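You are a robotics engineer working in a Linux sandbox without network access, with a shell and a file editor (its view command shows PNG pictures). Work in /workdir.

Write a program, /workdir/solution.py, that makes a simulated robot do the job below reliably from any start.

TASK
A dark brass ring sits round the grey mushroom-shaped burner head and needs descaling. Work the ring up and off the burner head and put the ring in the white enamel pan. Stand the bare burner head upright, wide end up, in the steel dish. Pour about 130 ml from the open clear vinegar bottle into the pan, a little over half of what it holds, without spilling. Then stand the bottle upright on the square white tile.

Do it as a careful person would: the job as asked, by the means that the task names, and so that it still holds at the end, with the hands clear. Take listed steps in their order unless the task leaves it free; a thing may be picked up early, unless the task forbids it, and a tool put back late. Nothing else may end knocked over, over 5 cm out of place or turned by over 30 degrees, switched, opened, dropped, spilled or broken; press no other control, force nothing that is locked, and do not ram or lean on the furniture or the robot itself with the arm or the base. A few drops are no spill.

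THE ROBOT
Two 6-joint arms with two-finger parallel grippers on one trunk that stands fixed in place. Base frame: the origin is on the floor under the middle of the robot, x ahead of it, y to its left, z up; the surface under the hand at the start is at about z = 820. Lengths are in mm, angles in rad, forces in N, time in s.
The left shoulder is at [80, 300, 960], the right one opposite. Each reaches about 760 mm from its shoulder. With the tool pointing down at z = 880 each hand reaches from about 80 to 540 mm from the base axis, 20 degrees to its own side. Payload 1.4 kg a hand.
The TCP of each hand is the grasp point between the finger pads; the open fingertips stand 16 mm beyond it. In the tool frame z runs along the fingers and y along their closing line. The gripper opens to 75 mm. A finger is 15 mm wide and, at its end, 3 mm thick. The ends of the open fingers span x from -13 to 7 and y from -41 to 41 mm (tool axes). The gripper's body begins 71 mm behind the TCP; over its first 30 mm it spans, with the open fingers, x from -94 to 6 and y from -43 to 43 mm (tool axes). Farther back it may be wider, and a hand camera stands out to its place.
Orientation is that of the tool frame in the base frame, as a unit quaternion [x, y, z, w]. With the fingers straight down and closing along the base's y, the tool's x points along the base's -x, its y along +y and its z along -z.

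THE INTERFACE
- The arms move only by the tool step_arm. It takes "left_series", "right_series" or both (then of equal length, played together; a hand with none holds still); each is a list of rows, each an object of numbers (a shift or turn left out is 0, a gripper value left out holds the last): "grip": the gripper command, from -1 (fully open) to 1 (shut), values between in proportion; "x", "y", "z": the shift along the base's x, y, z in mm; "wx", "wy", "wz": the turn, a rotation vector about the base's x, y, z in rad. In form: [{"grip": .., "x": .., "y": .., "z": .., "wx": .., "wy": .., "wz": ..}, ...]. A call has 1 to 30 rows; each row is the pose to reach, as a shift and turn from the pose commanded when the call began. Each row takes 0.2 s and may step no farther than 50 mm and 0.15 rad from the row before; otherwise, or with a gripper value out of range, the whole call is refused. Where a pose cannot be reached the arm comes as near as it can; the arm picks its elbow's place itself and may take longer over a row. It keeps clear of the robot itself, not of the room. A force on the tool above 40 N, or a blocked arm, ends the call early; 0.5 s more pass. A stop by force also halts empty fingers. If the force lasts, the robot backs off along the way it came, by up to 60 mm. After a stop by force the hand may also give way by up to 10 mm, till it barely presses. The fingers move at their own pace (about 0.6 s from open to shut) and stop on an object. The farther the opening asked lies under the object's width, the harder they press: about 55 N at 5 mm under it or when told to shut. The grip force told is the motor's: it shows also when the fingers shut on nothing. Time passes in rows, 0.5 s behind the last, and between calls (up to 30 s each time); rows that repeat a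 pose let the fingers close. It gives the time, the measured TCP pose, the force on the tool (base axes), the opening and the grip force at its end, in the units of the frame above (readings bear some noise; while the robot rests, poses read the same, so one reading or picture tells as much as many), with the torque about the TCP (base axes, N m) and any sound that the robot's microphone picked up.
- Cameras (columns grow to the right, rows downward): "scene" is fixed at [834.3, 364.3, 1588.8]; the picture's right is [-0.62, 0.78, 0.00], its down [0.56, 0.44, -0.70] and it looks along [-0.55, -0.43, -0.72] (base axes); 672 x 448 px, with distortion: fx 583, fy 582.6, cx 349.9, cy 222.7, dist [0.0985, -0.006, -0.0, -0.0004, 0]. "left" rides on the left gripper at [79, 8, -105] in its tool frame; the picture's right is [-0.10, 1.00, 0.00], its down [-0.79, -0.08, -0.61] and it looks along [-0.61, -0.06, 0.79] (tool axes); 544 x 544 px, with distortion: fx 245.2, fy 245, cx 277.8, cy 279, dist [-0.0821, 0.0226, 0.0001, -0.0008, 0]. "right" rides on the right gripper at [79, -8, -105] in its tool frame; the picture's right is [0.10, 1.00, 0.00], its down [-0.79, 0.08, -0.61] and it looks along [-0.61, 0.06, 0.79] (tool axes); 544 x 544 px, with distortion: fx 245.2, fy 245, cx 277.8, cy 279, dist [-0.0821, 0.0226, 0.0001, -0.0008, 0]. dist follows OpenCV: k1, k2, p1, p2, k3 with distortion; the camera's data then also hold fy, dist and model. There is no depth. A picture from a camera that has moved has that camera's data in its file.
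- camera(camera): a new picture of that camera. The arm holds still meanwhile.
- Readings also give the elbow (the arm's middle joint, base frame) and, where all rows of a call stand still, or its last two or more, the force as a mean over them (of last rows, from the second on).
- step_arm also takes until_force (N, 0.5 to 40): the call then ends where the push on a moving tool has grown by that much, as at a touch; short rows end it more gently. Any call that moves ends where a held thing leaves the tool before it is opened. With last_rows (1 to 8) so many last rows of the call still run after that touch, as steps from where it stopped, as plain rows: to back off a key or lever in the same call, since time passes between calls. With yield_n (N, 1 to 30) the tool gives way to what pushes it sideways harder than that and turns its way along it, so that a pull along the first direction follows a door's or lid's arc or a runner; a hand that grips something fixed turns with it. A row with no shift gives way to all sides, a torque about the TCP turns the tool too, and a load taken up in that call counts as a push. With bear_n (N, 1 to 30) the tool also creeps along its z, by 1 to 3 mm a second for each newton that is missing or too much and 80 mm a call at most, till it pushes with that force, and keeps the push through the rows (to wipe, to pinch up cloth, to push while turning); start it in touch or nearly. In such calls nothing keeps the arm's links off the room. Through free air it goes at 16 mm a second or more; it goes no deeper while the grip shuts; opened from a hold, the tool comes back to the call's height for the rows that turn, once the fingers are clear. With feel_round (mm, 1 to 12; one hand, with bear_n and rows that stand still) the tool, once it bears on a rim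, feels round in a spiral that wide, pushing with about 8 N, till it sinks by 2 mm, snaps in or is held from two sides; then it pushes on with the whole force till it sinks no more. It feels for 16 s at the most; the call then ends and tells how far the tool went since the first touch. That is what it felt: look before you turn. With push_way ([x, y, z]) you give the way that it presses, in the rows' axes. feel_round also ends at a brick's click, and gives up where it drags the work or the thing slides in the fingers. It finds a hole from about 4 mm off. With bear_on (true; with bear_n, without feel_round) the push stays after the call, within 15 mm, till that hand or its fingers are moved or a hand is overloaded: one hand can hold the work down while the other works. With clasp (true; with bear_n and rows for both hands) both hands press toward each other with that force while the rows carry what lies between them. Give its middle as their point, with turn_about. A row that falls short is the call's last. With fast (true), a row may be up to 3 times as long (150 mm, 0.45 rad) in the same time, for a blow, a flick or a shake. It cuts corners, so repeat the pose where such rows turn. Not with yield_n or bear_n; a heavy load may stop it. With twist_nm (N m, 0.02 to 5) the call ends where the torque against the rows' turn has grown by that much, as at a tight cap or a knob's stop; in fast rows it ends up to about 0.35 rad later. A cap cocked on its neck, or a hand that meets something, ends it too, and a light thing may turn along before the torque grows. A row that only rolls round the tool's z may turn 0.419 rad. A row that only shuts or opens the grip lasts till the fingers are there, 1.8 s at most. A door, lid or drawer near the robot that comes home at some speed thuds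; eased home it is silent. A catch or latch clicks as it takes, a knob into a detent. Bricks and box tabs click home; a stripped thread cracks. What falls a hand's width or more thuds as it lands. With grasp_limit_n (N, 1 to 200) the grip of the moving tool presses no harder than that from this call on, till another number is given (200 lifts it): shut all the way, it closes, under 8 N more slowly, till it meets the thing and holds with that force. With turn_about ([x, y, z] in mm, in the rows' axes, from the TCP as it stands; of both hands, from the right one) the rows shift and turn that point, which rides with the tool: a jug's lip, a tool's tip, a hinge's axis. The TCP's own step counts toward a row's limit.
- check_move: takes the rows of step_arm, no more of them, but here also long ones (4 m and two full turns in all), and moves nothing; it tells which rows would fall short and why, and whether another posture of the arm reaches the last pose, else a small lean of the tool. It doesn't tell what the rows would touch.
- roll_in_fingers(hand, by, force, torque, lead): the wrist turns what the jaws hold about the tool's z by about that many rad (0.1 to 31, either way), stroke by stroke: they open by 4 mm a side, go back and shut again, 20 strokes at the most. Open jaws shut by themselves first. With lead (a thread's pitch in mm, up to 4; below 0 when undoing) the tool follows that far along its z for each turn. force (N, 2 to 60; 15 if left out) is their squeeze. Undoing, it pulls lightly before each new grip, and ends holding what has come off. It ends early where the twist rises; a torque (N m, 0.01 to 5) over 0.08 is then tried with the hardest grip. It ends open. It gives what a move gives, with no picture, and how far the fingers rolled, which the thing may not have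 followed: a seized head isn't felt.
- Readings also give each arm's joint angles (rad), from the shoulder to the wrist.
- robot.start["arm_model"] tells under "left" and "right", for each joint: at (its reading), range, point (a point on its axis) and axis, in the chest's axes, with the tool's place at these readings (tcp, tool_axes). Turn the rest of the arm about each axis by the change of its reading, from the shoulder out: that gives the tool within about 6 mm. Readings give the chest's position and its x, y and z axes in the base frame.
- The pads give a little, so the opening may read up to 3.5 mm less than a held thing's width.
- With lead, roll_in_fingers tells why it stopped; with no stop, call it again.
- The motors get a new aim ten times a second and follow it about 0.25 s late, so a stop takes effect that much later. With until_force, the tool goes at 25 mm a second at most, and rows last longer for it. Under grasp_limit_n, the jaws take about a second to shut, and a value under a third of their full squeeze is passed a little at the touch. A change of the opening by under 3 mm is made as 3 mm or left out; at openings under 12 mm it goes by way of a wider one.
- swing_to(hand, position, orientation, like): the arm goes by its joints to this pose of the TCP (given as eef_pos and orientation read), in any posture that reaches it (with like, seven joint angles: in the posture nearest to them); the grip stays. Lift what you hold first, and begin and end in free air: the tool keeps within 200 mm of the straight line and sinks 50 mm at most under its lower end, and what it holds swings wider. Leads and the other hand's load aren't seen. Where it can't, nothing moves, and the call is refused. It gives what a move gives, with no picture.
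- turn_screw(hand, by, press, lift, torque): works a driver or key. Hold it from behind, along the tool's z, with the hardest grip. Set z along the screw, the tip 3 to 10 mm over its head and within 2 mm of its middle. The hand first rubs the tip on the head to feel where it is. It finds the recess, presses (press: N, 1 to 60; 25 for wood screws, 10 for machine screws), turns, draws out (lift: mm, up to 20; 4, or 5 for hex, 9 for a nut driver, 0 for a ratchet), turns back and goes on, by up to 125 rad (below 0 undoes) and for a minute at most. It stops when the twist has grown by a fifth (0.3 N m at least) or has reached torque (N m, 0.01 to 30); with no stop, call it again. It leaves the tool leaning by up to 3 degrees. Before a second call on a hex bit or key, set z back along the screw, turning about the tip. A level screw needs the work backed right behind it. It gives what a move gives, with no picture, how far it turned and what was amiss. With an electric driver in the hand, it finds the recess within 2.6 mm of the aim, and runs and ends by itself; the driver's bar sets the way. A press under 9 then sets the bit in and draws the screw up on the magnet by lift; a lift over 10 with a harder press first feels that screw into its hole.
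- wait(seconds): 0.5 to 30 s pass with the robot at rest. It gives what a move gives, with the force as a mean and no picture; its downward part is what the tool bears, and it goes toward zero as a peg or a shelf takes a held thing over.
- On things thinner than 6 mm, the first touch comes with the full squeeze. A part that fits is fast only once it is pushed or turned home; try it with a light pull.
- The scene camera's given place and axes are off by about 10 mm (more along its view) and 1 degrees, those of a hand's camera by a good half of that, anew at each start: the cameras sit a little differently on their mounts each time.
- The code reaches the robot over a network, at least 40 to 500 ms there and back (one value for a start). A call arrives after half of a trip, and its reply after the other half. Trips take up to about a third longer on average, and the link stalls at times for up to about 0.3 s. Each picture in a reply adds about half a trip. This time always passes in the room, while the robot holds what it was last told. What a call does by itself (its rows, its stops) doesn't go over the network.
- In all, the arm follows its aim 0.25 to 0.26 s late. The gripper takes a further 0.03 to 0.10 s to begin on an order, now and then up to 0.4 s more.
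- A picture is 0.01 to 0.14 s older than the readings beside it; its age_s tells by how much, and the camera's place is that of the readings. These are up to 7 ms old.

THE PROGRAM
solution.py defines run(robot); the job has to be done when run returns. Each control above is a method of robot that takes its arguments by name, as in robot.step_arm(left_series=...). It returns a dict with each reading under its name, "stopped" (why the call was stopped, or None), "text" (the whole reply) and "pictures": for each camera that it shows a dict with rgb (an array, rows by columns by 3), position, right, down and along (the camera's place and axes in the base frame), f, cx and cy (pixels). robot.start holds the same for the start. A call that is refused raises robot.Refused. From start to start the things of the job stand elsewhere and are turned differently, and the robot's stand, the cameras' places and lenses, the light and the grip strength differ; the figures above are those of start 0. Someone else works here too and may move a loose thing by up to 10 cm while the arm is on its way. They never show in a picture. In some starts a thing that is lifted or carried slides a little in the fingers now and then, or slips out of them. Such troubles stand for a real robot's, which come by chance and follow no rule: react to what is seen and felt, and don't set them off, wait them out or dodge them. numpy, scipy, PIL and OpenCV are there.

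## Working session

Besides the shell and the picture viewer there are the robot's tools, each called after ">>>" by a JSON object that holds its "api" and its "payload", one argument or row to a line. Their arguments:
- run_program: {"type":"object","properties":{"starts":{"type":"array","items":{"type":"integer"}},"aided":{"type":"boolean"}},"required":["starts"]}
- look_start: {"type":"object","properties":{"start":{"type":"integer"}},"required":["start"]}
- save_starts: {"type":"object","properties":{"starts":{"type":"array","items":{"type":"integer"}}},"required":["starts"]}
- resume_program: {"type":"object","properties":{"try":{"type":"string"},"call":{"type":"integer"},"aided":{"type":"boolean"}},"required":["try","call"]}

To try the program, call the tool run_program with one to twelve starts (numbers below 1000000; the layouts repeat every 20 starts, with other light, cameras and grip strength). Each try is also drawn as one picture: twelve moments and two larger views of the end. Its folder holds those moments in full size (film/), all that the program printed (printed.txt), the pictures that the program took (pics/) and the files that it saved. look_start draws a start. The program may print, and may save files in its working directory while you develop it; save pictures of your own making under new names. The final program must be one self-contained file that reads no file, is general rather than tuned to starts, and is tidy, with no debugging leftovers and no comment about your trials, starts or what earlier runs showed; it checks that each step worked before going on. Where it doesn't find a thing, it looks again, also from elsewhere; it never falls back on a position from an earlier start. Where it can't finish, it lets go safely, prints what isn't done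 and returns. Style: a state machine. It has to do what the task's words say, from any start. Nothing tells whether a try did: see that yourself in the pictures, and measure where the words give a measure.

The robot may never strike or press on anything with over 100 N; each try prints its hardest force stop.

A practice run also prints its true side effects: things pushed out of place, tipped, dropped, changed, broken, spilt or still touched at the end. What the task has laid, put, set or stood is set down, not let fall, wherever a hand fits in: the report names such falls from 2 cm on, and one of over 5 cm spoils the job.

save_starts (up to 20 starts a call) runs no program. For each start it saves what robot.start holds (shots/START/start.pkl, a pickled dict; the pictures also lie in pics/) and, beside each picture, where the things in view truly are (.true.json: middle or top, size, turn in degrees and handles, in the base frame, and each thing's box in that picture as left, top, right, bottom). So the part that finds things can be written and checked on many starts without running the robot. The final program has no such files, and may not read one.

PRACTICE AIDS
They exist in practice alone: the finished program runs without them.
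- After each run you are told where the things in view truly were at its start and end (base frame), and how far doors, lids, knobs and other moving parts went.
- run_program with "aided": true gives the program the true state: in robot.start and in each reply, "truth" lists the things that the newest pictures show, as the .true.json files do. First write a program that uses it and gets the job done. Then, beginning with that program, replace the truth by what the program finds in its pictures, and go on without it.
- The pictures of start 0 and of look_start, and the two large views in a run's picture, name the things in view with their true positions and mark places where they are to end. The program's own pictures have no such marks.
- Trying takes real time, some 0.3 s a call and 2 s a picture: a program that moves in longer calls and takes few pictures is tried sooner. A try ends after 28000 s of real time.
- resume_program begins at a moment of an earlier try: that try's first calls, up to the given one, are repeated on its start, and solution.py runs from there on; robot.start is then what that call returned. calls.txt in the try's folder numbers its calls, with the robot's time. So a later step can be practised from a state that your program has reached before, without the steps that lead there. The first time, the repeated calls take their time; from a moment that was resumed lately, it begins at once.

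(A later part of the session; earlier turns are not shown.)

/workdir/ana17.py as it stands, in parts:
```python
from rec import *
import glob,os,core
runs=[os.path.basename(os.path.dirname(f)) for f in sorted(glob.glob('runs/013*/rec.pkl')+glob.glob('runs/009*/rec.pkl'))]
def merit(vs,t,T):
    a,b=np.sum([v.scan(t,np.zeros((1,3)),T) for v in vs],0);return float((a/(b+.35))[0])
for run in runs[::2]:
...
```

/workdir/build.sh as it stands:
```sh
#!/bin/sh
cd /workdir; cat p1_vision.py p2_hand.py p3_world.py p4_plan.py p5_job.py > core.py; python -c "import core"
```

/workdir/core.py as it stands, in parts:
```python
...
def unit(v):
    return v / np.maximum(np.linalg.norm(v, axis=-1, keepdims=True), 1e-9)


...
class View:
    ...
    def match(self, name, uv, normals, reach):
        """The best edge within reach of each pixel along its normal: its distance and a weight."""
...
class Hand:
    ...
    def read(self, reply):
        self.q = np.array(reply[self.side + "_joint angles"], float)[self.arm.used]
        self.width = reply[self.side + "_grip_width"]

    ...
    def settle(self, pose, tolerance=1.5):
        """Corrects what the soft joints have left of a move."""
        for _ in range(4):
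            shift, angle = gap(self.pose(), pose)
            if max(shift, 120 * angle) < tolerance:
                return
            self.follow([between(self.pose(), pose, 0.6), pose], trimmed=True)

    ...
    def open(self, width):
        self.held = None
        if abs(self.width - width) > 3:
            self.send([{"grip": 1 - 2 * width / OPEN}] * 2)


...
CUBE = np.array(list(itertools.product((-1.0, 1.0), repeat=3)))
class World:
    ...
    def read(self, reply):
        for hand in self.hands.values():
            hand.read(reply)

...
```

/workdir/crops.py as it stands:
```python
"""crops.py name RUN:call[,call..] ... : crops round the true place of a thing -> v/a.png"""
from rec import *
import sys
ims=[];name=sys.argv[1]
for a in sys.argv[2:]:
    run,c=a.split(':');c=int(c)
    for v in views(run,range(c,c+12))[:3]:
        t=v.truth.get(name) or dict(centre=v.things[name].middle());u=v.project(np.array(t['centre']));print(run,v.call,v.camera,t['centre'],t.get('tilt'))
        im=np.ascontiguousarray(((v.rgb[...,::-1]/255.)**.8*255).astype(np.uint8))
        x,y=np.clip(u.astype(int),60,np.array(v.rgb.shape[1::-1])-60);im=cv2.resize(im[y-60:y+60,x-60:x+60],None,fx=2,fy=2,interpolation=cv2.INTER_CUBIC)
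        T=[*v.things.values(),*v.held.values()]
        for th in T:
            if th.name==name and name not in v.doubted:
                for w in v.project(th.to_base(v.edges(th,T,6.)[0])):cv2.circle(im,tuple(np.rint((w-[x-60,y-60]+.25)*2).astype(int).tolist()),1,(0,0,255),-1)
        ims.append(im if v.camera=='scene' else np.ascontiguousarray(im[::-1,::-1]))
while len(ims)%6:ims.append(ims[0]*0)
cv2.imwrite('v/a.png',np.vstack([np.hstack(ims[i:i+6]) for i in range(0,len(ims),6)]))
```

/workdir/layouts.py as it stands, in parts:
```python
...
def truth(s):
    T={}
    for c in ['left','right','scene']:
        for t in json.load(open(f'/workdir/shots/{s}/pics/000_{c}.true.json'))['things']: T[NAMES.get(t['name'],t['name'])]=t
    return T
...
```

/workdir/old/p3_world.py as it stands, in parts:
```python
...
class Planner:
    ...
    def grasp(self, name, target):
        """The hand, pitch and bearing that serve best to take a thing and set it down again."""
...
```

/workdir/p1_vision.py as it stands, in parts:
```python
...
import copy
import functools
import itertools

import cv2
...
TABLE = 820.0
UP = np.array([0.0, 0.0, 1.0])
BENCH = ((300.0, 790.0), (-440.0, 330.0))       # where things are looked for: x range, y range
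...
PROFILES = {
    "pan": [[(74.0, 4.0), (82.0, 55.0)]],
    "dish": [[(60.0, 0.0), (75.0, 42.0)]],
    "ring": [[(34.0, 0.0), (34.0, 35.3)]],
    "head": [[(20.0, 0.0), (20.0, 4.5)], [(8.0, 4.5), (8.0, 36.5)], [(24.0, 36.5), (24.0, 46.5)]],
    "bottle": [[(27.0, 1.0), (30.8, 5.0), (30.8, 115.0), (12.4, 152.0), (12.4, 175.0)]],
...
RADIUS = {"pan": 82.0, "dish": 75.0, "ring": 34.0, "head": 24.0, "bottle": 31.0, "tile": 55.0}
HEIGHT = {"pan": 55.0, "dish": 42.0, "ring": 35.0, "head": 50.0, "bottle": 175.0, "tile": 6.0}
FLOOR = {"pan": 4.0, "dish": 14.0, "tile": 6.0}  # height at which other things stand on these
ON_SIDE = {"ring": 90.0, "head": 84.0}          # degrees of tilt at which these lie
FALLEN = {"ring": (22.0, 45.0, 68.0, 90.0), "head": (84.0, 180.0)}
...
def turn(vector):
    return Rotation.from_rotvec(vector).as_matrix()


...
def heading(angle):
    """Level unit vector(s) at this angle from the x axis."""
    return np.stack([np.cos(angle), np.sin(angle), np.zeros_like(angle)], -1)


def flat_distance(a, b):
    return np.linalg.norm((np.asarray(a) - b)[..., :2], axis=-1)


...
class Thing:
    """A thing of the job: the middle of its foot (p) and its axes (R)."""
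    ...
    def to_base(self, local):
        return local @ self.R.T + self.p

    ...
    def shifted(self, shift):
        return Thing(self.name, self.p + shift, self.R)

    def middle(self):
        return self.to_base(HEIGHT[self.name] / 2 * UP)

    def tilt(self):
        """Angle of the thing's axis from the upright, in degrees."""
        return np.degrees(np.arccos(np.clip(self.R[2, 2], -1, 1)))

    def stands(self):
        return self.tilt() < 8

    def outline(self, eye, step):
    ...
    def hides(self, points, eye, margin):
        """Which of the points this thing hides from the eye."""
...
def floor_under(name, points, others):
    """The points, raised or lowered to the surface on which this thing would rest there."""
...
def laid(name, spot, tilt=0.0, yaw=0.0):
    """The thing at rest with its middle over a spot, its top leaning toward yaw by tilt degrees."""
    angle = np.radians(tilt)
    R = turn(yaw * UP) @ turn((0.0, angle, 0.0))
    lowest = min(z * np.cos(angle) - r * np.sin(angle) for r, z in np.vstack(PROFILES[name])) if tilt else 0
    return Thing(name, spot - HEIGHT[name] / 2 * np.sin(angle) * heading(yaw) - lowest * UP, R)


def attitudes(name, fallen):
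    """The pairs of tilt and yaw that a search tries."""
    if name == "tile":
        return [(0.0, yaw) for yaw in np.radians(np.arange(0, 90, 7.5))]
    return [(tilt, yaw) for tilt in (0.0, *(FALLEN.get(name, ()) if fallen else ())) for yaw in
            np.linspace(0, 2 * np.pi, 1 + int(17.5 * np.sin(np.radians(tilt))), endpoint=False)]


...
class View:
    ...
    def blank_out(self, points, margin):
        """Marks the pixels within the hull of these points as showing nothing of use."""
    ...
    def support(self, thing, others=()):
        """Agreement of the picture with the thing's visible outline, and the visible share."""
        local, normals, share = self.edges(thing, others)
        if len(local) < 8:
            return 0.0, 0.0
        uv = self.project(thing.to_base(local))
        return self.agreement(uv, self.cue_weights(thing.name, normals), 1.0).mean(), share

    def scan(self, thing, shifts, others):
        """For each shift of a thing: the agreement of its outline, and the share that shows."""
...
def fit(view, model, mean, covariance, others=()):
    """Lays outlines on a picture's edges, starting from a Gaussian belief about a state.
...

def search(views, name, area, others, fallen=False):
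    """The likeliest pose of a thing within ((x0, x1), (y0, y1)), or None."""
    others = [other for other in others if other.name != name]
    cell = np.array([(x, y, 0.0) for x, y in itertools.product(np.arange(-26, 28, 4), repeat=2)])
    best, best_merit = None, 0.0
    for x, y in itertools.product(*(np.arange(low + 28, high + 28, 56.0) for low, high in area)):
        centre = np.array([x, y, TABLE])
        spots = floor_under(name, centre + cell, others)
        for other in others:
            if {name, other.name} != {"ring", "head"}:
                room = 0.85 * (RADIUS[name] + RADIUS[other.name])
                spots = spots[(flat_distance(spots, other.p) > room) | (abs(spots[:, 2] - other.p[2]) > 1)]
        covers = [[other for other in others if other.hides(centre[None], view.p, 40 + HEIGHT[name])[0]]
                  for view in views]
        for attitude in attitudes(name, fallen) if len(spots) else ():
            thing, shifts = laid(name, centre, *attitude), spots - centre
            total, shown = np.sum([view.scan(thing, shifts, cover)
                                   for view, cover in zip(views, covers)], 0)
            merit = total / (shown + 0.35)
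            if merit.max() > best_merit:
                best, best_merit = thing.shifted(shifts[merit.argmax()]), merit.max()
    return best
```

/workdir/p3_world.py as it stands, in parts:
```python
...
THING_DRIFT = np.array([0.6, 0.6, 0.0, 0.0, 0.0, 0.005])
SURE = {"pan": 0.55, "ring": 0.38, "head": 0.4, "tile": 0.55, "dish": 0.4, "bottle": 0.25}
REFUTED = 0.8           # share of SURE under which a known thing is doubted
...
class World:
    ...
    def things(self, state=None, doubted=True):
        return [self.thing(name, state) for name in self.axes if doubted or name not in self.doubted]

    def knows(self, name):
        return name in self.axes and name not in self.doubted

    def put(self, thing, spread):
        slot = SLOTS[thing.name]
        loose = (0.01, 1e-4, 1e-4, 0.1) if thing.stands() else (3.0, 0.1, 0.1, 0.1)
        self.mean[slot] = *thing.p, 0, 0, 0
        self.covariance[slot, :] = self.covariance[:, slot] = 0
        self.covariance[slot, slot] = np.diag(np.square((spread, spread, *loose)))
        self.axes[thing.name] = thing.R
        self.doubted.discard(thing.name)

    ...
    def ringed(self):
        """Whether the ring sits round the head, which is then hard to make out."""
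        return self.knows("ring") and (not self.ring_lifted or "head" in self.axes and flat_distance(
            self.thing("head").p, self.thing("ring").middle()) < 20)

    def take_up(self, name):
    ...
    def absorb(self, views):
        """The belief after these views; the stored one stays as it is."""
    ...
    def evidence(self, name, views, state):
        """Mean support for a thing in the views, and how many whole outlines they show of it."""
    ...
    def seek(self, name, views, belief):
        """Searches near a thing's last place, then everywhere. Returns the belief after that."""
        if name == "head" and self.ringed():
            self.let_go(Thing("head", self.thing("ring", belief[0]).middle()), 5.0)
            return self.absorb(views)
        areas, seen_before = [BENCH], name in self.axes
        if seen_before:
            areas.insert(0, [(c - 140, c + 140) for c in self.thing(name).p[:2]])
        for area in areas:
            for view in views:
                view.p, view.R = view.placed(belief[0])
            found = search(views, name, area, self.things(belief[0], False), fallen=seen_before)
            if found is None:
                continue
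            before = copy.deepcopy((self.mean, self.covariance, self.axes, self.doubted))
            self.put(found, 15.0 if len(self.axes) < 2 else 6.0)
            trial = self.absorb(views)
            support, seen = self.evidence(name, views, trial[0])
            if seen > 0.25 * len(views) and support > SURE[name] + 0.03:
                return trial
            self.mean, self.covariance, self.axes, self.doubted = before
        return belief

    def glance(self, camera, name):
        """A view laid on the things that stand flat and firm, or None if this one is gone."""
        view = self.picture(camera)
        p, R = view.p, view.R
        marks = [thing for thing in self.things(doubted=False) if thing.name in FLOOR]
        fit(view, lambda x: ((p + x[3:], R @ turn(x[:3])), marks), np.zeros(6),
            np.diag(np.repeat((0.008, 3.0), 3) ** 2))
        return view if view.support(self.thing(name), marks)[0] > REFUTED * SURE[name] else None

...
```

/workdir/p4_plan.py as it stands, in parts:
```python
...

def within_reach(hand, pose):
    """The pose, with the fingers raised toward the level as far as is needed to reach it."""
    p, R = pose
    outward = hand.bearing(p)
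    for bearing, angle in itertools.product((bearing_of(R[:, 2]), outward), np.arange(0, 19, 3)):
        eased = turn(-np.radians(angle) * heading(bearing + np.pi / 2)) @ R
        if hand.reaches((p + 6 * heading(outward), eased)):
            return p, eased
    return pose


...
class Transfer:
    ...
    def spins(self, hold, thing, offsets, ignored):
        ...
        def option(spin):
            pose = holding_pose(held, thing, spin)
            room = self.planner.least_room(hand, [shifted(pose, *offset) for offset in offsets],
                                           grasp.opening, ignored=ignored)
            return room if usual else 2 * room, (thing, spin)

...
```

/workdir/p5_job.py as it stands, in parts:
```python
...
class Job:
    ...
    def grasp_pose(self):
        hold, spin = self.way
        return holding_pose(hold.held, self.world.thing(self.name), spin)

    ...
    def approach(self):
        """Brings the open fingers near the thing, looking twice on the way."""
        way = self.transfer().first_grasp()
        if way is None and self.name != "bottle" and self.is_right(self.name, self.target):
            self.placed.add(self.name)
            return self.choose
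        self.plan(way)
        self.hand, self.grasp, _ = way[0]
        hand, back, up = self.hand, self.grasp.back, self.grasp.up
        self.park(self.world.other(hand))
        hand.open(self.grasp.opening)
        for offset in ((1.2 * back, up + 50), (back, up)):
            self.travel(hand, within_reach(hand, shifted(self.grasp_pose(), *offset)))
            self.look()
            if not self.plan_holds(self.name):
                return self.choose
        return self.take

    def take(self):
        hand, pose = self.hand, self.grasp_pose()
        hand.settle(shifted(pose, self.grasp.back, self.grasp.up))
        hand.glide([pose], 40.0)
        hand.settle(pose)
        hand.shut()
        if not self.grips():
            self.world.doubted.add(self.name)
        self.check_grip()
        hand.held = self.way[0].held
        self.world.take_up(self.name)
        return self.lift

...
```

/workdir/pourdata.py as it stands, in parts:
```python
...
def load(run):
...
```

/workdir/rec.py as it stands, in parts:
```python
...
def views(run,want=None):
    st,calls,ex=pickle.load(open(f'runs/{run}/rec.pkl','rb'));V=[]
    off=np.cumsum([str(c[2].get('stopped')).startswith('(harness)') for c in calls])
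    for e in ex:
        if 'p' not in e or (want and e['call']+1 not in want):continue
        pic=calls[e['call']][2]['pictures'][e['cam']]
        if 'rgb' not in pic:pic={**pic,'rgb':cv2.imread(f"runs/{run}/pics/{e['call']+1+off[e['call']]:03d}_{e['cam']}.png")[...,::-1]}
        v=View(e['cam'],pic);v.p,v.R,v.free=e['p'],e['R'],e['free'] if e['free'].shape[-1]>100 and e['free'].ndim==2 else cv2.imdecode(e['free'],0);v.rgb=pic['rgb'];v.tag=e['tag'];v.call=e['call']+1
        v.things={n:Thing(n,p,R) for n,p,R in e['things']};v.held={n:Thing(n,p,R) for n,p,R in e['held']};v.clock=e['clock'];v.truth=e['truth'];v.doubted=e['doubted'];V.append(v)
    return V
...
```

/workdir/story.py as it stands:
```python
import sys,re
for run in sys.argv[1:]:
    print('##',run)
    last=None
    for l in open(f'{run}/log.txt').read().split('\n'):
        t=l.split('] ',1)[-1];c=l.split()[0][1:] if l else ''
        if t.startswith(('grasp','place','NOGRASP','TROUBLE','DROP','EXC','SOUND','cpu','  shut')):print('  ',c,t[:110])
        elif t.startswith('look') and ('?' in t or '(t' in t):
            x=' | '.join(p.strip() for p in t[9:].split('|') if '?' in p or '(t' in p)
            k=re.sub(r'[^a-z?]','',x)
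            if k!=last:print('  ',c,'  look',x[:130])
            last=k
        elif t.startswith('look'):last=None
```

View /workdir/v/a.png

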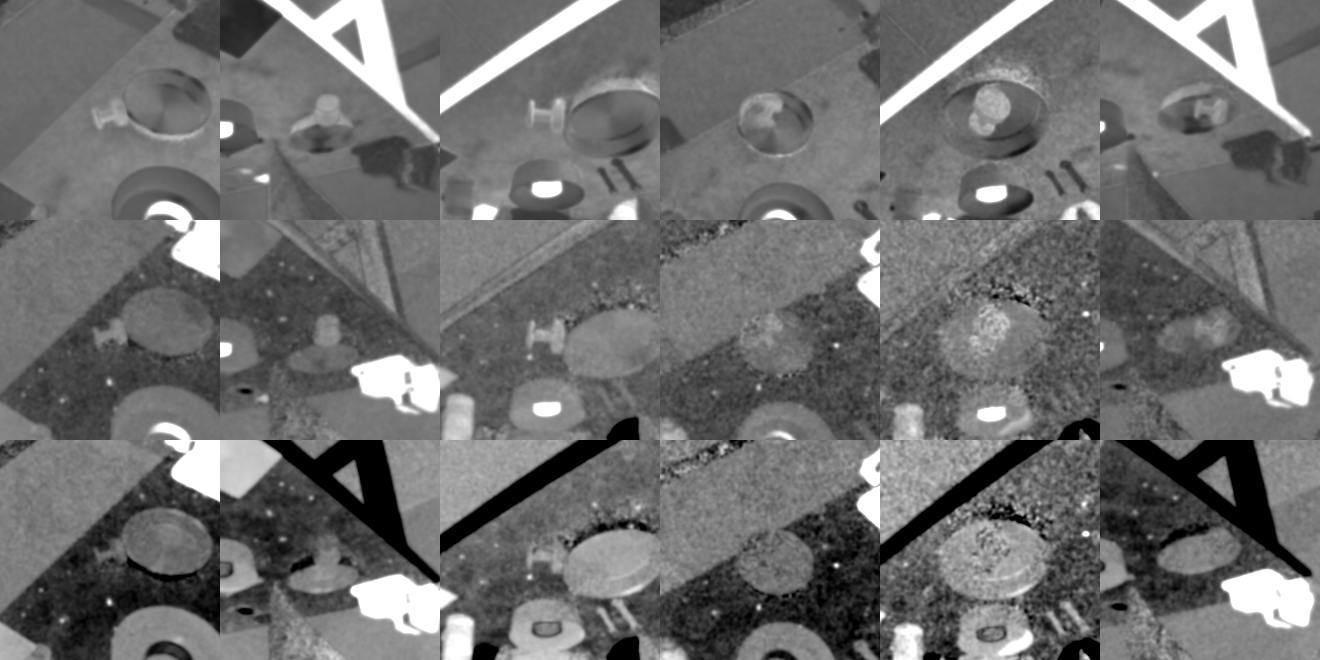

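```bash
cd /workdir; ls runs/014_start9/pics | head -30; sed -n 20,36p runs/014_start9/calls.txt | cut -c1-120; python - <<'E'
import pickle
st,calls,ex=pickle.load(open('/workdir/runs/014_start9/rec.pkl','rb'))
for i,c in enumerate(calls[20:36],20):print(i,c[0],c[1].get('camera'),c[2].get('stopped'))
E
```

```text
000_left.json
000_left.png
000_right.json
000_right.png
000_scene.json
000_scene.png
004_scene.json
004_scene.png
005_scene.json
005_scene.png
006_left.json
006_left.png
007_right.json
007_right.png
010_scene.json
010_scene.png
011_left.json
011_left.png
012_right.json
012_right.png
014_scene.json
014_scene.png
015_left.json
015_left.png
016_right.json
016_right.png
027_scene.json
027_scene.png
028_left.json
028_left.png
20 32.1 s step_arm
21 33.9 s step_arm
22 36.9 s step_arm
23 37.0 s camera
24 37.1 s camera
25 37.2 s camera
26 39.7 s step_arm
27 41.1 s step_arm
28 42.5 s step_arm
29 45.1 s step_arm
30 47.9 s step_arm
31 48.0 s camera
32 48.1 s camera
33 48.3 s camera
34 80.1 s step_arm
35 81.9 s step_arm
36 82.0 s camera
20 step_arm None None
21 step_arm None None
22 camera scene None
23 camera left None
24 camera right None
25 step_arm None (harness) the held thing left the tool
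26 step_arm None None
27 step_arm None None
28 step_arm None None
29 camera scene None
30 camera left None
31 camera right None
32 step_arm None None
33 step_arm None None
34 camera scene None
35 camera left None
```

```bash
cd /workdir; ls runs/014_start9/pics/*.png | head -24 | xargs -n1 basename | tr '\n' ' '; echo; grep camera runs/014_start9/calls.txt | head -22 | cut -d' ' -f1 | tr '\n' ' '; echo; python - <<'E'
import pickle
st,calls,ex=pickle.load(open('/workdir/runs/014_start9/rec.pkl','rb'))
print([i for i,c in enumerate(calls) if c[0]=='camera'][:22])
E
ls runs/014_start9 runs/014_start9/film; head -c 600 runs/014_start9/pics/027_scene.json
```

```text
000_left.png 000_right.png 000_scene.png 004_scene.png 005_scene.png 006_left.png 007_right.png 010_scene.png 011_left.png 012_right.png 014_scene.png 015_left.png 016_right.png 027_scene.png 028_left.png 029_right.png 037_scene.png 038_left.png 039_right.png 043_scene.png 044_left.png 045_right.png 049_scene.png 050_left.png 
3 4 5 6 8 9 10 12 13 14 23 24 25 31 32 33 36 37 38 41 42 43 
[2, 3, 4, 5, 7, 8, 9, 11, 12, 13, 22, 23, 24, 29, 30, 31, 34, 35, 36, 39, 40, 41]
runs/014_start9:
calls.txt
film
film.png
log.txt
pics
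printed.txt
rec.pkl
solution.py

runs/014_start9/film:
00_0s.png
01_37s.png
02_117s.png
03_240s.png
04_379s.png
05_532s.png
06_687s.png
07_829s.png
08_967s.png
09_1108s.png
10_1250s.png
11_1357s.png
{"position": [901.4, -585.5, 1474.3], "right": [0.7671, 0.6416, 0.0], "down": [0.4106, -0.4909, -0.7684], "along": [-0.493, 0.5894, -0.64], "f": 571.9, "cx": 349.9, "cy": 222.7, "fy": 571.6, "dist": [0.0985, -0.006, -0.0, -0.0004, 0], "model": "radial", "age_s": 0.04}
```

```bash
cd /workdir; python - <<'E'
s=open('rec.py').read()
s=s.replace("""    off=np.cumsum([str(c[2].get('stopped')).startswith('(harness)') for c in calls])
""","""    import glob,os
    files=sorted([f for f in glob.glob(f'runs/{run}/pics/*.png') if not os.path.basename(f).startswith('000')],key=lambda f:int(os.path.basename(f).split('_')[0]))
    cams=[i for i,c in enumerate(calls) if c[0]=='camera'];fn=dict(zip(cams,files))
""").replace("""f"runs/{run}/pics/{e['call']+1+off[e['call']]:03d}_{e['cam']}.png\"""","fn[e['call']]")
open('rec.py','w').write(s)
E
rm v/a.png; python crops.py ring 014_start9:30 014_start11:30 014_start15:27 014_start0:28
```

```text
014_start9 30 scene [570.0, -94.0, 890.0] 5
014_start9 31 left [570.0, -94.0, 890.0] 5
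014_start9 32 right [570.0, -94.0, 890.0] 5
014_start11 30 scene [498.0, 1.0, 890.0] 33
014_start11 31 left [498.0, 1.0, 890.0] 33
014_start11 32 right [498.0, 1.0, 890.0] 33
014_start15 27 scene [547.0, -93.0, 890.0] 36
014_start15 28 left [547.0, -93.0, 890.0] 36
014_start15 29 right [547.0, -93.0, 890.0] 36
014_start0 28 scene [550.0, -2.0, 892.0] 13
014_start0 29 right [550.0, -2.0, 892.0] 13
014_start0 30 left [550.0, -2.0, 892.0] 13
```

View /workdir/v/a.png

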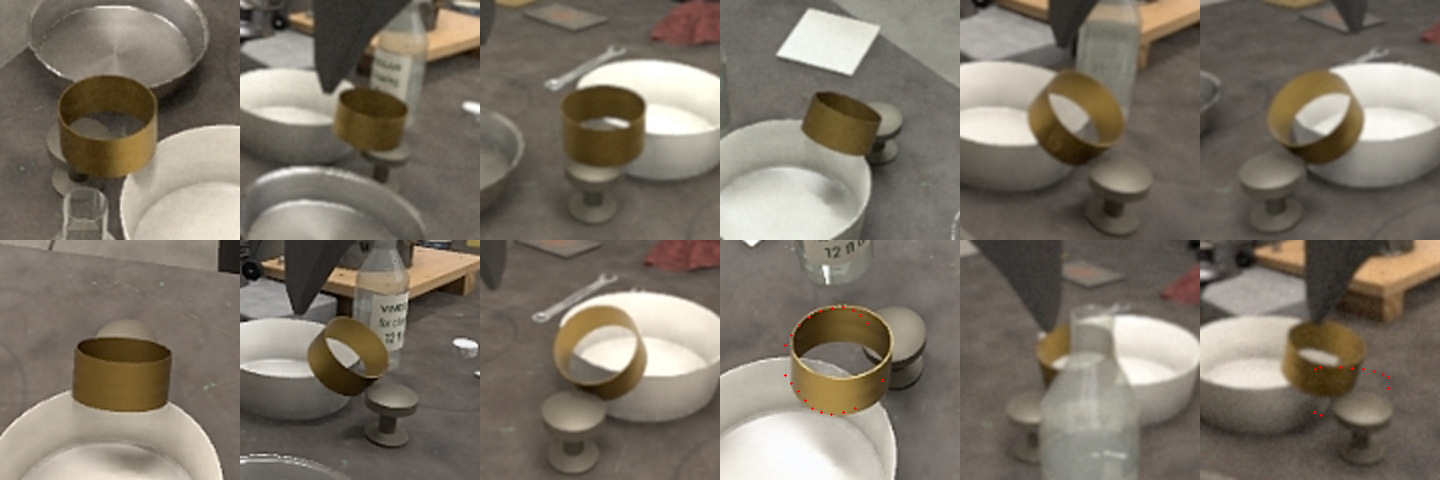

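```bash
cd /workdir
python - <<'E'
s=open('p1_vision.py').read()
s=s.replace('''ON_SIDE = {''','''# How high a standing thing is by the distance from its axis, the rims made a little thicker.
TOPS = {"pan": ((74, 78, 84, 85), (4, 55, 55, 0)), "dish": ((60, 71, 77, 78), (14, 42, 42, 0)),
        "head": ((10, 24, 25), (50, 46, 0)), "tile": ((45, 46), (6, 0))}
ON_SIDE = {''')
s=s.replace('''        return self.tilt() < 8
''','''        return self.tilt() < 8 and self.p[2] < TABLE + 20
''')
s=s.replace('''def attitudes(name, fallen):''','''def dropped(thing, shifts, others):
    """The level shifts of a thing on the table, each raised so that it rests on the others."""
    around = heading(np.arange(36) * np.pi / 18)
    rims = np.vstack([r * around + z * UP for r, z in np.vstack(PROFILES[thing.name])])
    points, rise = thing.to_base(rims) + shifts[:, None], np.zeros(len(shifts))
    for other in others:
        if other.name in TOPS and other.stands() and flat_distance(other.p, thing.p) < 170:
            top = other.p[2] + np.interp(flat_distance(points, other.p), *TOPS[other.name])
            rise = np.maximum(rise, (top - points[..., 2]).max(1))
    return shifts + rise[:, None] * UP


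def attitudes(name, fallen):''')
s=s.replace('''(0.0, *(FALLEN.get(name, ()) if fallen else ())) for yaw in''','''(0.0, *(FALLEN[name] if fallen else ())) for yaw in''')
i=s.index('def search(views')
s=s[:i]+'''def search(views, name, area, others, fallen=False):
    """The likeliest pose of a thing within ((x0, x1), (y0, y1)), or None."""
    others = [other for other in others if other.name != name]
    cell = np.array([(x, y, 0.0) for x, y in itertools.product(np.arange(-26, 28, 4), repeat=2)])

    def standing_room(centre):
        spots = floor_under(name, centre + cell, others)
        for other in others:
            if {name, other.name} != {"ring", "head"}:
                room = 0.85 * (RADIUS[name] + RADIUS[other.name])
                spots = spots[(flat_distance(spots, other.p) > room)
                              | (abs(spots[:, 2] - other.p[2]) > 1)]
        return spots - centre

    def best_near(centre, tried):
        covers = [[other for other in others
                   if other.hides(centre[None], view.p, 40 + HEIGHT[name])[0]] for view in views]
        best = 0.0, None
        for attitude in tried:
            thing = laid(name, centre, *attitude)
            shifts = dropped(thing, cell, others) if fallen else standing_room(centre)
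            if len(shifts):
                total, shown = np.sum([view.scan(thing, shifts, cover)
                                       for view, cover in zip(views, covers)], 0)
                merit = total / (shown + 0.35)
                if merit.max() > best[0]:
                    best = merit.max(), thing.shifted(shifts[merit.argmax()])
        return best

    centres = [np.array([x, y, TABLE]) for x, y in itertools.product(
        *(np.arange(low + 28, high + 28, 56.0) for low, high in area))]
    tried = attitudes(name, fallen)
    if fallen:
        centres = sorted(centres, key=lambda centre: -best_near(centre, tried[::6])[0])[:8]
    return max((best_near(centre, tried) for centre in centres), key=lambda pair: pair[0])[1]
'''
open('p1_vision.py','w').write(s)
s=open('p3_world.py').read()
s=s.replace("else (3.0, 0.1, 0.1, 0.1)","else (5.0, 0.13, 0.13, 0.13)")
s=s.replace("""            found = search(views, name, area, self.things(belief[0], False), fallen=seen_before)
""","""            found = search(views, name, area, self.things(belief[0], False),
                           fallen=seen_before and name in FALLEN)
""")
open('p3_world.py','w').write(s)
E
./build.sh; cat > t_search.py <<'E'
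"""t_search.py name RUN:call ... : search near truth in recorded looks, then multi-view refit"""
from rec import *
import sys,time
def refit(V,t,others):
    m=np.zeros(6);C=np.diag(np.square((6,6,5,.13,.13,.13) if not t.stands() else (6,6,.01,1e-4,1e-4,.1)))
    mk=lambda x:Thing(t.name,t.p+x[:3],turn(x[3:])@t.R)
    for v in V:
        cam=(v.p,v.R);m,C=fit(v,lambda x:(cam,[mk(x)]),m,C,others)
    return mk(m)
if __name__=='__main__':
  name=sys.argv[1]
  for a in sys.argv[2:]:
    run,c=a.split(':');c=int(c);V=views(run,range(c,c+12))[:3];tr=V[-1].truth[name]
    others=[t for n,t in V[-1].things.items() if n!=name and n not in V[-1].doubted]
    for area in ([(x-130,x+150) for x in tr['centre'][:2]],BENCH):
        t0=time.time();f=search(V,name,area,others,True);dt=time.time()-t0;g=refit(V,f,others)
        print(a,'%.0fs'%dt,'found',f.middle()-tr['centre'],round(f.tilt()),'refit',g.middle()-tr['centre'],round(g.tilt()),'true',tr.get('tilt'),['%.2f:%.1f'%v.support(g,others) for v in V])
E
python t_search.py ring 014_start9:30 014_start11:30 014_start15:27 014_start0:28 014_start0:48
```

```text
014_start9:30 8s found [-8.  -8.   2.5] 0 refit [-6.3 -8.4 -1.1] 1 true 5 ['0.89:0.9', '0.87:0.9', '0.88:1.0']
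014_start9:30 11s found [-8.  -8.   2.5] 0 refit [-6.3 -8.4 -1.1] 1 true 5 ['0.89:0.9', '0.87:0.9', '0.88:1.0']
014_start11:30 7s found [ 0.  -0.   5.4] 22 refit [1.1 1.6 0. ] 36 true 33 ['0.88:1.0', '0.89:0.9', '0.85:0.9']
014_start11:30 9s found [ 0.  -3.   1.5] 45 refit [1.4 1.4 0.1] 37 true 33 ['0.87:1.0', '0.89:0.9', '0.85:0.8']
014_start15:27 7s found [8.  4.  5.6] 22 refit [10.   3.  -0.7] 38 true 36 ['0.91:1.0', '0.88:0.9', '0.72:0.9']
014_start15:27 9s found [ 7. -1.  2.] 90 refit [5.9 2.3 1.6] 84 true 36 ['0.63:1.0', '0.73:0.7', '0.80:0.8']
014_start0:28 7s found [-4.  -4.   0.5] 0 refit [-2.4 -4.  -2.7] 11 true 13 ['0.89:1.0', '0.75:0.2', '0.86:0.8']
014_start0:28 10s found [-4.  -4.   0.5] 0 refit [-2.4 -4.  -2.7] 11 true 13 ['0.89:1.0', '0.75:0.2', '0.86:0.8']
014_start0:48 7s found [ 0. -4.  1.] 90 refit [-1.5 -4.4 -0.3] 89 true 90 ['0.88:1.0', '0.84:1.0', '0.88:0.7']
014_start0:48 11s found [ 0. -5.  1.] 90 refit [-1.3 -4.5 -0.4] 91 true 90 ['0.88:1.0', '0.84:1.0', '0.88:0.8']
```

```bash
cd /workdir; python story.py runs/013_start23 runs/013_start25 runs/013_start34 runs/014_start4 runs/014_start12 | cut -c1-150; grep -h STOPPED runs/0{08,09,10,11,12,13}_*/log.txt | cut -c1-120; for r in 013_start23 013_start25 013_start34; do grep -B4 -m1 STOPPED runs/$r/log.txt | cut -c1-100; done
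```

```text
## runs/013_start23
   6 grasp ring right 40 sw 0
   18   shut 68.6
   41 grasp head right 50 sw -10
   55   shut 46.3
   78 grasp bottle right 20 sw 0
   89   shut 60.2
   143 cpu 53
## runs/013_start25
   6 grasp ring right 50 sw -10
   21   shut 67.0
   41 grasp head left 50 sw 20
   56   shut 46.0
   76 grasp bottle right 20 sw 0
   92   shut 60.7
   146 cpu 53
## runs/013_start34
[104 175s] STOPPED stopped in row 2 (right hand): the arm was blocked; the commanded pose is now the measured one
[115 195s] STOPPED stopped in row 2 (right hand): the arm was blocked; the commanded pose is now the measured one
[124 209s] STOPPED stopped in row 5 (right hand): the arm was blocked; the commanded pose is now the measured one
[143 236s] STOPPED stopped in row 2 (right hand): the arm was blocked; the commanded pose is now the measured one
[61 98s] STOPPED stopped in row 10 (right hand): the held thing left the tool; the commanded pose is now the measured on
[60 116s] STOPPED stopped in row 11 (left hand): the held thing left the tool; the commanded pose is now the measured on
[22 60s] STOPPED stopped in row 9 (left hand): the held thing left the tool; the commanded pose is now the measured one
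[55 90s] STOPPED stopped in row 7 (left hand): the held thing left the tool; the commanded pose is now the measured oneTraceback (most recent call last):
  File "/workdir/story.py", line 5, in <module>
    for l in open(f'{run}/log.txt').read().split('\n'):
             ~~~~^^^^^^^^^^^^^^^^^^
FileNotFoundError: [Errno 2] No such file or directory: 'runs/013_start34/log.txt'
grep: runs/010_*/log.txt: No such file or directory
grep: runs/011_*/log.txt: No such file or directory
grep: runs/012_*/log.txt: No such file or directory
grep: runs/013_start34/log.txt: No such file or directory
```

```bash
cd /workdir; grep -l "left the tool" runs/*/log.txt; for f in $(grep -l "STOPPED.*left the tool" runs/0{08,09,13}*/log.txt); do echo $f; grep "==\|STOPPED" $f | grep -B2 -A0 STOPPED | cut -c1-90; done; ls runs/013_start34; ls runs | tr '\n' ' '
```

```text
runs/009_start23/log.txt
runs/009_start25/log.txt
runs/013_start30/log.txt
runs/013_start31/log.txt
runs/014_start0/log.txt
runs/014_start11/log.txt
runs/014_start12/log.txt
runs/014_start15/log.txt
runs/014_start4/log.txt
runs/014_start9/log.txt
runs/009_start23/log.txt
[60 93s] == choose head
[60 93s] == carry head
[61 98s] STOPPED stopped in row 10 (right hand): the held thing left the tool; the command
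runs/009_start25/log.txt
[49 96s] == take head
[59 112s] == lift head
[60 116s] STOPPED stopped in row 11 (left hand): the held thing left the tool; the command
runs/013_start30/log.txt
[14 46s] == take ring
[21 57s] == lift ring
[22 60s] STOPPED stopped in row 9 (left hand): the held thing left the tool; the commanded
runs/013_start31/log.txt
[54 86s] == choose head
[54 86s] == carry head
[55 90s] STOPPED stopped in row 7 (left hand): the held thing left the tool; the commanded
calls.txt
film
film.png
pics
printed.txt
solution.py
002_start1 003_start1 004_start1 004_start12 004_start3 004_start6 005_start1 006_start1 006_start3 006_start7 006_start8 007_start16 007_start2 008_start20 008_start25 008_start29 008_start33 009_start21 009_start22 009_start23 009_start24 009_start25 009_start26 009_start27 009_start28 010_start25 011_start25 012_start25 013_start23 013_start25 013_start30 013_start31 013_start32 013_start34 013_start35 013_start36 013_start37 013_start38 013_start39 013_start45 014_start0 014_start11 014_start12 014_start15 014_start4 014_start9 
```

```bash
cd /workdir; python - <<'E'
import glob,re,numpy as np,collections
S=collections.defaultdict(list)
for f in glob.glob('runs/01[34]*/log.txt'):
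    st=''
    for l in open(f):
        m=re.search(r'== (\w+) (\w+)',l)
        if m:st=m.group(1)+' '+m.group(2)
        if '] look' not in l:continue
        for p in l.split('look',1)[1].split(' ',2)[2].split('|'):
            w=p.split()
            if not w or '?' in w[0]:continue
            e=re.match(r'([+-]\d+)([+-]\d+)',w[1]) if len(w)>2 else None
            if e and np.hypot(int(e[1]),int(e[2]))>14 or 'z-3' in p or 'z-4' in p:continue
            v=[tuple(map(float,x.split(':'))) for x in w[-1].split('/') if x!='-']
            if len(v)<1:continue
            v=np.array(v);
            if v[:,1].sum()<7:continue
            big=v[v[:,1]>=4]
            S[w[0]].append((v[:,0]@v[:,1]/v[:,1].sum(),big[:,0].min() if len(big) else 99,f[5:-8],l.split()[0],st,w[-1]))
for n,s in S.items():
    a=np.array([x[:2] for x in s]);print(n,len(s),'mean pct',np.percentile(a[:,0],[0,2,10,50,90]).round(),'min-view pct',np.percentile(a[:,1],[0,2,10,50]).round())
    for x in sorted(s)[:5]:print('    ',round(x[0]),*x[2:])
E
```

```text
pan 422 mean pct [63. 67. 72. 79. 86.] min-view pct [18. 36. 60. 72.]
     63 014_start9 [66 approach ring 83:10/54:8/49:9
     64 013_start23 [139 release bottle 85:10/69:10/25:7
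     64 013_start35 [141 release bottle 85:10/70:9/34:9
     64 013_start30 [163 release bottle 85:10/75:10/32:10
     65 013_start36 [82 approach bottle 85:10/75:10/34:10
ring 313 mean pct [58. 68. 75. 81. 88.] min-view pct [32. 58. 63. 75.]
     58 014_start9 [3 begin ring 58:9
     64 014_start0 [58 approach ring 86:9/80:7/32:10
     66 014_start11 [3 begin ring 66:7
     66 013_start32 [124 right_bottle bottle 60:8/82:6/51:3
     67 013_start23 [93 lift bottle 64:10/90:5/39:3
head 389 mean pct [21. 26. 35. 42. 62.] min-view pct [10. 15. 25. 37.]
     21 014_start11 [10 approach ring 12:5/23:5/29:5
     22 014_start4 [6 survey ring 10:5/35:5/21:5
     22 014_start11 [14 approach ring 13:5/25:5/29:5
     23 014_start11 [6 survey ring 18:5/26:5/25:5
     24 014_start12 [10 approach ring 28:5/32:5/11:5
tile 436 mean pct [62. 86. 89. 91. 93.] min-view pct [22. 81. 86. 90.]
     62 014_start12 [50 lift ring 22:5/95:6/-
     72 013_start35 [75 release head 90:9/33:4/-
     74 014_start12 [40 approach ring 50:5/94:6/-
     77 014_start12 [36 approach ring 51:4/94:6/-
     82 014_start12 [89 carry ring 74:10/95:6/-
dish 433 mean pct [60. 66. 71. 77. 82.] min-view pct [33. 49. 59. 70.]
     60 013_start45 [48 approach head 79:8/-1:2/51:4
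     62 013_start31 [46 approach head 73:8/-/39:4
     62 013_start30 [36 approach ring 74:10/30:2/48:4
     63 014_start0 [14 approach ring 79:8/20:3/62:3
     63 013_start30 [14 approach ring 75:10/29:2/51:4
bottle 359 mean pct [35. 38. 42. 50. 55.] min-view pct [ 0. 17. 32. 39.]
     35 013_start38 [30 carry ring 31:10/39:8/-
     35 013_start38 [41 release ring 31:10/39:8/-
     36 013_start38 [69 carry head 34:10/40:4/-
     36 014_start0 [156 approach head 36:10/-/-
     36 013_start38 [53 approach head 31:10/-/50:4
```

```bash
cd /workdir; python - <<'E'
s=open('p1_vision.py').read()
s=s.replace('''    """The likeliest pose of a thing within ((x0, x1), (y0, y1)), or None."""''','''    """The likeliest poses of a thing within ((x0, x1), (y0, y1))."""''')
i=s.index('    def best_near(centre')
s=s[:i]+'''    def candidates(centre, tried):
        covers = [[other for other in others
                   if other.hides(centre[None], view.p, 40 + HEIGHT[name])[0]] for view in views]
        for attitude in tried:
            thing = laid(name, centre, *attitude)
            shifts = dropped(thing, cell, others) if fallen else standing_room(centre)
            if len(shifts):
                total, shown = np.sum([view.scan(thing, shifts, cover)
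                                       for view, cover in zip(views, covers)], 0)
                merit = total / (shown + 0.35)
                yield merit.max(), thing.shifted(shifts[merit.argmax()])

    centres = [np.array([x, y, TABLE]) for x, y in itertools.product(
        *(np.arange(low + 28, high + 28, 56.0) for low, high in area))]
    tried = attitudes(name, fallen)
    if fallen:
        centres = heapq.nlargest(8, centres, lambda centre: max(
            merit for merit, _ in candidates(centre, tried[::6])))
    found = (pair for centre in centres for pair in candidates(centre, tried))
    return [thing for _, thing in heapq.nlargest(5 if fallen else 1, found, lambda pair: pair[0])]
'''
s=s.replace("import functools\n","import functools\nimport heapq\n")
open('p1_vision.py','w').write(s)
E
./build.sh; grep -h "hold ring" runs/01[34]*/log.txt | grep -o "sup [0-9.-]*" | sort | head -5; grep -h "hold head" runs/014*/log.txt | grep -o "sup [0-9.-]*" | sort | tr '\n' ' '
cat > t_false.py <<'E'
"""false matches: search with the true thing blanked out; and true support"""
from t_search import *
def ev(V,t,others):
    s,h=np.array([v.support(t,others) for v in V]).T;return s@h/max(h.sum(),1e-6),h.sum(),' '.join('%.2f:%.1f'%x for x in zip(s,h))
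name=sys.argv[1]
for run in sys.argv[2:]:
    A=views(run);L=[A[i:i+3] for i in range(len(A)-2) if A[i].camera=='scene' and A[i+2].call==A[i].call+2 and A[i+1].camera!='scene' and A[i].tag in('release','survey') and name in A[i+2].things and name not in A[i+2].doubted and A[i].call>25]
    for V in L[-1:]+L[:1]:
        t=V[-1].things[name];others=[t for n,t in V[-1].things.items() if n!=name and n not in V[-1].doubted]
        tr=ev(V,t,others)
        for v in V:v.free=v.free.copy();v._maps={};v.blank_out(t.middle()+30*CUBE,3)
        t0=time.time();F=[refit(V,f,others) for f in search(V,name,BENCH,others,True)];E=[ev(V,f,others) for f in F];k=int(np.argmax([e[0]*(e[1]>.75) for e in E]))
        print(run,V[0].call,'true %.2f'%tr[0],tr[2],'| false %.2f'%E[k][0],E[k][2],F[k].middle().round(),round(F[k].tilt()),flush=True)
E
(python t_false.py ring 014_start0 014_start4 014_start12 013_start23 013_start25 013_start32 013_start35 013_start36 013_start38 013_start45 > v/f1.txt 2>&1 &  python t_false.py head 014_start0 014_start4 014_start12 013_start23 013_start25 013_start32 013_start35 013_start36 013_start38 013_start45 > v/f2.txt 2>&1; wait); cat v/f1.txt v/f2.txt
```

```text
sup 0.58
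sup 0.61
sup 0.74
sup 0.82
sup 0.87
sup 0.48 sup 0.48 sup 0.49 sup 0.51 sup 0.52 sup 0.52 sup 0.53 sup 0.53 sup 0.54 sup 0.55 sup 0.55 sup 0.58 014_start0 235 true 0.83 0.79:1.0 0.87:0.3 0.89:0.5 | false 0.41 0.38:1.0 0.36:1.0 0.51:0.7 [ 678. -243.  857.] 69
014_start0 28 true 0.47 0.73:0.7 0.00:0.0 0.12:0.5 | false 0.67 0.38:0.2 0.72:0.2 0.80:0.4 [540.  -2. 888.] 72
014_start4 134 true 0.82 0.74:1.0 0.90:0.5 0.90:0.5 | false 0.38 0.41:1.0 0.35:0.9 0.00:0.0 [ 718. -254.  859.] 51
014_start4 27 true 0.80 0.71:0.6 0.86:0.7 0.80:0.8 | false 0.37 0.40:1.0 0.33:0.8 0.00:0.0 [ 718. -252.  859.] 51
014_start12 157 true 0.79 0.68:1.0 0.87:0.6 0.89:0.6 | false 0.34 0.42:1.0 0.31:1.0 0.27:0.6 [ 634. -245.  857.] 70
014_start12 30 true 0.90 0.91:1.0 0.89:0.6 0.89:0.6 | false 0.34 0.41:1.0 0.29:0.7 0.30:1.0 [ 635. -242.  859.] 71
013_start23 141 true 0.73 0.63:1.0 0.86:0.5 0.79:0.5 | false 0.48 0.65:0.4 0.62:0.4 0.35:1.0 [ 733. -247.  853.] 49
013_start23 35 true 0.77 0.60:0.6 0.89:0.3 0.90:0.5 | false 0.67 0.67:0.5 0.00:0.0 0.00:0.0 [ 723. -245.  858.] 70
013_start25 144 true 0.79 0.73:1.0 0.86:0.6 0.87:0.3 | false 0.48 0.00:0.0 0.66:0.5 0.39:1.0 [ 721. -251.  857.] 73
013_start25 35 true 0.86 0.77:0.6 0.90:0.6 0.91:0.7 | false 0.55 0.00:0.0 0.55:0.5 0.00:0.0 [ 706. -434.  857.] 45
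013_start32 137 true 0.75 0.69:1.0 0.85:0.6 0.77:0.6 | false 0.37 0.35:1.0 0.42:0.9 0.33:1.0 [ 636. -240.  856.] 69
013_start32 35 true 0.85 0.78:0.9 0.87:0.5 0.90:0.8 | false 0.34 0.36:1.0 0.31:0.7 0.00:0.0 [ 657. -226.  859.] 60
013_start35 143 true 0.77 0.70:1.0 0.83:0.6 0.81:0.6 | false 0.46 0.41:1.0 0.53:0.6 0.45:0.4 [ 689. -333.  859.] 68
013_start35 37 true 0.85 0.81:1.0 0.85:0.5 0.89:0.8 | false 0.53 0.00:0.0 0.53:1.0 0.00:0.0 [ 338. -202.  856.] 90
013_start36 141 true 0.81 0.79:1.0 0.84:0.6 0.00:0.0 | false 0.46 0.00:0.0 0.62:0.5 0.38:1.0 [ 682. -237.  857.] 74
013_start36 36 true 0.87 0.84:1.0 0.88:0.4 0.90:0.8 | false 0.32 0.00:0.0 0.36:1.0 0.28:0.9 [ 723. -383.  862.] 45
013_start38 79 true 0.82 0.74:1.0 0.91:0.5 0.88:0.5 | false 0.33 0.36:1.0 0.27:0.6 0.36:0.6 [ 727. -349.  858.] 45
013_start38 39 true 0.84 0.77:0.8 0.90:0.4 0.90:0.6 | false 0.40 0.00:0.0 0.40:1.0 0.00:0.0 [ 336. -135.  852.] 90
013_start45 145 true 0.79 0.75:1.0 0.83:0.6 0.88:0.3 | false 0.41 0.34:1.0 0.66:0.4 0.37:1.0 [ 721. -257.  854.] 67
013_start45 34 true 0.82 0.78:0.9 0.84:0.4 0.87:0.6 | false 0.43 0.00:0.0 0.43:0.8 0.00:0.0 [ 330. -262.  854.] 91
014_start0 235 true 0.60 0.70:0.8 0.53:0.9 0.59:0.8 | false 0.71 0.00:0.0 0.71:0.1 0.00:0.0 [ 446. -110.  843.] 84
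014_start0 28 true 0.57 0.53:0.5 0.62:0.5 0.56:0.8 | false 0.59 0.59:0.2 0.64:0.1 0.56:0.2 [ 446. -106.  843.] 84
014_start4 134 true 0.59 0.59:0.8 0.54:0.8 0.63:0.9 | false 0.44 0.00:0.0 0.44:0.2 0.00:0.0 [ 634. -170.  842.] 180
014_start4 27 true 0.28 0.30:0.5 0.30:0.5 0.25:0.5 | false 0.00 0.00:0.0 0.00:0.0 0.00:0.0 [ 634. -170.  842.] 180
014_start12 157 true 0.60 0.65:0.8 0.55:0.8 0.61:0.8 | false 0.69 0.69:0.1 0.00:0.0 0.00:0.0 [ 526. -165.  845.] 0
014_start12 30 true 0.63 0.60:0.8 0.64:0.9 0.63:0.9 | false 0.57 0.60:0.2 0.54:0.2 0.00:0.0 [ 528. -163.  845.] 0
013_start23 141 true 0.58 0.57:0.8 0.59:0.9 0.58:0.9 | false 0.38 0.29:0.2 0.46:0.4 0.36:0.9 [ 728. -241.  845.] 0
013_start23 35 true 0.58 0.00:0.0 0.56:0.9 0.69:0.2 | false 0.71 0.71:0.3 0.00:0.0 0.00:0.0 [ 591. -166.  845.] 0
013_start25 144 true 0.60 0.61:0.8 0.65:0.9 0.55:0.9 | false 0.43 0.27:0.2 0.52:0.3 0.00:0.0 [ 466. -126.  849.] 84
013_start25 35 true 0.60 0.55:0.2 0.60:0.9 0.79:0.1 | false 0.52 0.00:0.0 0.52:0.3 0.00:0.0 [ 562. -170.  843.] 84
013_start32 137 true 0.64 0.73:0.8 0.60:0.8 0.60:0.9 | false 0.54 0.56:0.3 0.53:0.3 0.00:0.0 [ 385. -194.  851.] 0
013_start32 35 true 0.61 0.60:0.7 0.62:0.9 0.63:0.1 | false 0.00 0.00:0.0 0.00:0.0 0.00:0.0 [ 527. -156.  845.] 0
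013_start35 143 true 0.61 0.59:0.8 0.63:0.9 0.60:0.9 | false 0.00 0.00:0.0 0.00:0.0 0.00:0.0 [ 474. -318.  848.] 180
013_start35 37 true 0.55 0.00:0.0 0.60:0.9 0.08:0.1 | false 0.35 0.00:0.0 0.35:1.0 0.00:0.0 [ 346. -193.  845.] 72
013_start36 141 true 0.59 0.58:0.9 0.58:0.8 0.60:0.9 | false 0.00 0.00:0.0 0.00:0.0 0.00:0.0 [ 428. -160.  846.] 78
013_start36 36 true 0.62 0.63:0.8 0.62:0.9 0.60:0.2 | false 0.60 0.60:0.2 0.00:0.0 0.00:0.0 [ 577. -175.  845.] 0
013_start38 79 true 0.61 0.58:0.8 0.64:0.9 0.61:0.9 | false 0.00 0.00:0.0 0.00:0.0 0.00:0.0 [ 630. -286.  842.] 180
013_start38 39 true 0.61 0.00:0.0 0.59:0.9 0.74:0.2 | false 0.56 0.56:0.2 0.00:0.0 0.00:0.0 [ 642. -299.  845.] 0
013_start45 145 true 0.63 0.69:0.7 0.63:0.9 0.57:0.9 | false 0.36 0.56:0.7 0.15:0.6 0.00:0.0 [ 487. -109.  851.] 0
013_start45 34 true 0.60 0.62:0.6 0.58:0.9 0.00:0.0 | false 0.60 0.00:0.0 0.60:0.3 0.00:0.0 [ 558. -171.  846.] 80
```

```bash
cd /workdir; python - <<'E'
s=open('p3_world.py').read()
s=s.replace('"ring": 0.38, "head": 0.4,','"ring": 0.52, "head": 0.42,')
a=s.index("            found = search(views");b=s.index("    def glance(")
s=s[:a]+'''            trials = []
            for found in search(views, name, area, self.things(belief[0], False),
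                                fallen=seen_before and name in FALLEN):
                world = self.supposing(found)
                trial = world.absorb(views)
                support, seen = world.evidence(name, views, trial[0])
                if seen > 0.25 * len(views) and support > SURE[name] + 0.03:
                    trials.append((support * seen / (seen + 0.35), world, trial))
            if trials:
                _, world, trial = max(trials, key=lambda entry: entry[0])
                vars(self).update(vars(world))
                return trial
        return belief

    def supposing(self, thing):
        """A copy of this world with the thing put into it."""
        world = copy.copy(self)
        world.mean, world.covariance, world.axes, world.doubted = copy.deepcopy(
            (self.mean, self.covariance, self.axes, self.doubted))
        world.put(thing, 15.0 if len(self.axes) < 2 else 6.0)
        return world

'''+s[b:]
s=s.replace('''        return self.knows("ring") and (not self.ring_lifted or "head" in self.axes and flat_distance(
            self.thing("head").p, self.thing("ring").middle()) < 20)
''','''        if not (self.knows("ring") and self.ring_lifted):
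            return self.knows("ring")
        ring = self.thing("ring")
        return ("head" in self.axes and ring.middle()[2] < TABLE + 45
                and flat_distance(self.thing("head").p, ring.middle()) < 20)
''')
open('p3_world.py','w').write(s)

s=open('p4_plan.py').read()
s=s.replace('''def within_reach(hand, pose):''','''def drawn_back(pose, back, up):
    """The pose shifted so that neither finger comes nearer to what lies between them."""
    p, R = shifted(pose, back)
    return p + up * unit(UP - R[2, 1] * R[:, 1]), R


def within_reach(hand, pose):''')
s=s.replace("[shifted(pose, *offset) for offset in offsets]","[drawn_back(pose, *offset) for offset in offsets]")
open('p4_plan.py','w').write(s)
s=open('p5_job.py').read()
s=s.replace("within_reach(hand, shifted(self.grasp_pose(), *offset))","within_reach(hand, drawn_back(self.grasp_pose(), *offset))")
s=s.replace("hand.settle(shifted(pose, self.grasp.back, self.grasp.up))","hand.settle(drawn_back(pose, self.grasp.back, self.grasp.up))")
open('p5_job.py','w').write(s)
E
./build.sh; cat t_fall.py
```

```text
from t_plan import *
core.STEPS=STEPS[:2]
seed=int(sys.argv[1]);name=sys.argv[2];rng=np.random.default_rng(seed)
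for k in range(int(sys.argv[3])):
    n=rng.integers(20);j=setup(n);w=j.world;w.ring_lifted=True;j.dose.done=True
    b=w.thing('head').p;tg=w.thing({'head':'dish','ring':'pan'}[name])
    if name=='head':w.put(Thing('ring',w.thing('pan').p+4*UP),1);j.placed.add('ring')
    else:core.STEPS=STEPS[:1]
    while 1:
        inside=rng.random()<.5
        spot=tg.p+heading(rng.uniform(0,7))*rng.uniform(10,50) if inside else b+(tg.p-b)*rng.uniform(-.2,.7)+np.r_[rng.normal(size=2)*55,0]
        tilt=rng.choice([84,84,84,84,180,0] if name=='head' else [90,90,90,0,30])
        t=laid(name,floor_under(name,spot,w.things()),tilt,rng.uniform(0,7))
        P=t.to_base(np.vstack([r*heading(np.arange(24)*np.pi/12)+z*UP for r,z in np.vstack(PROFILES[name])]))
        d=min(o.distance(P).min() for o in w.things() if o.name!=name)
        if d>-.5 and spot[0]>b[0]-120:break
    w.put(t,1);j.begin=j.choose;t0=time.time();j.run()
    print(n,'in' if inside else 'out',t.middle()[:2].round(),'t%d y%.0f'%(tilt,np.degrees(bearing_of(t.R[:,2]))),*out,'%.0fs'%(time.time()-t0),flush=True)
```

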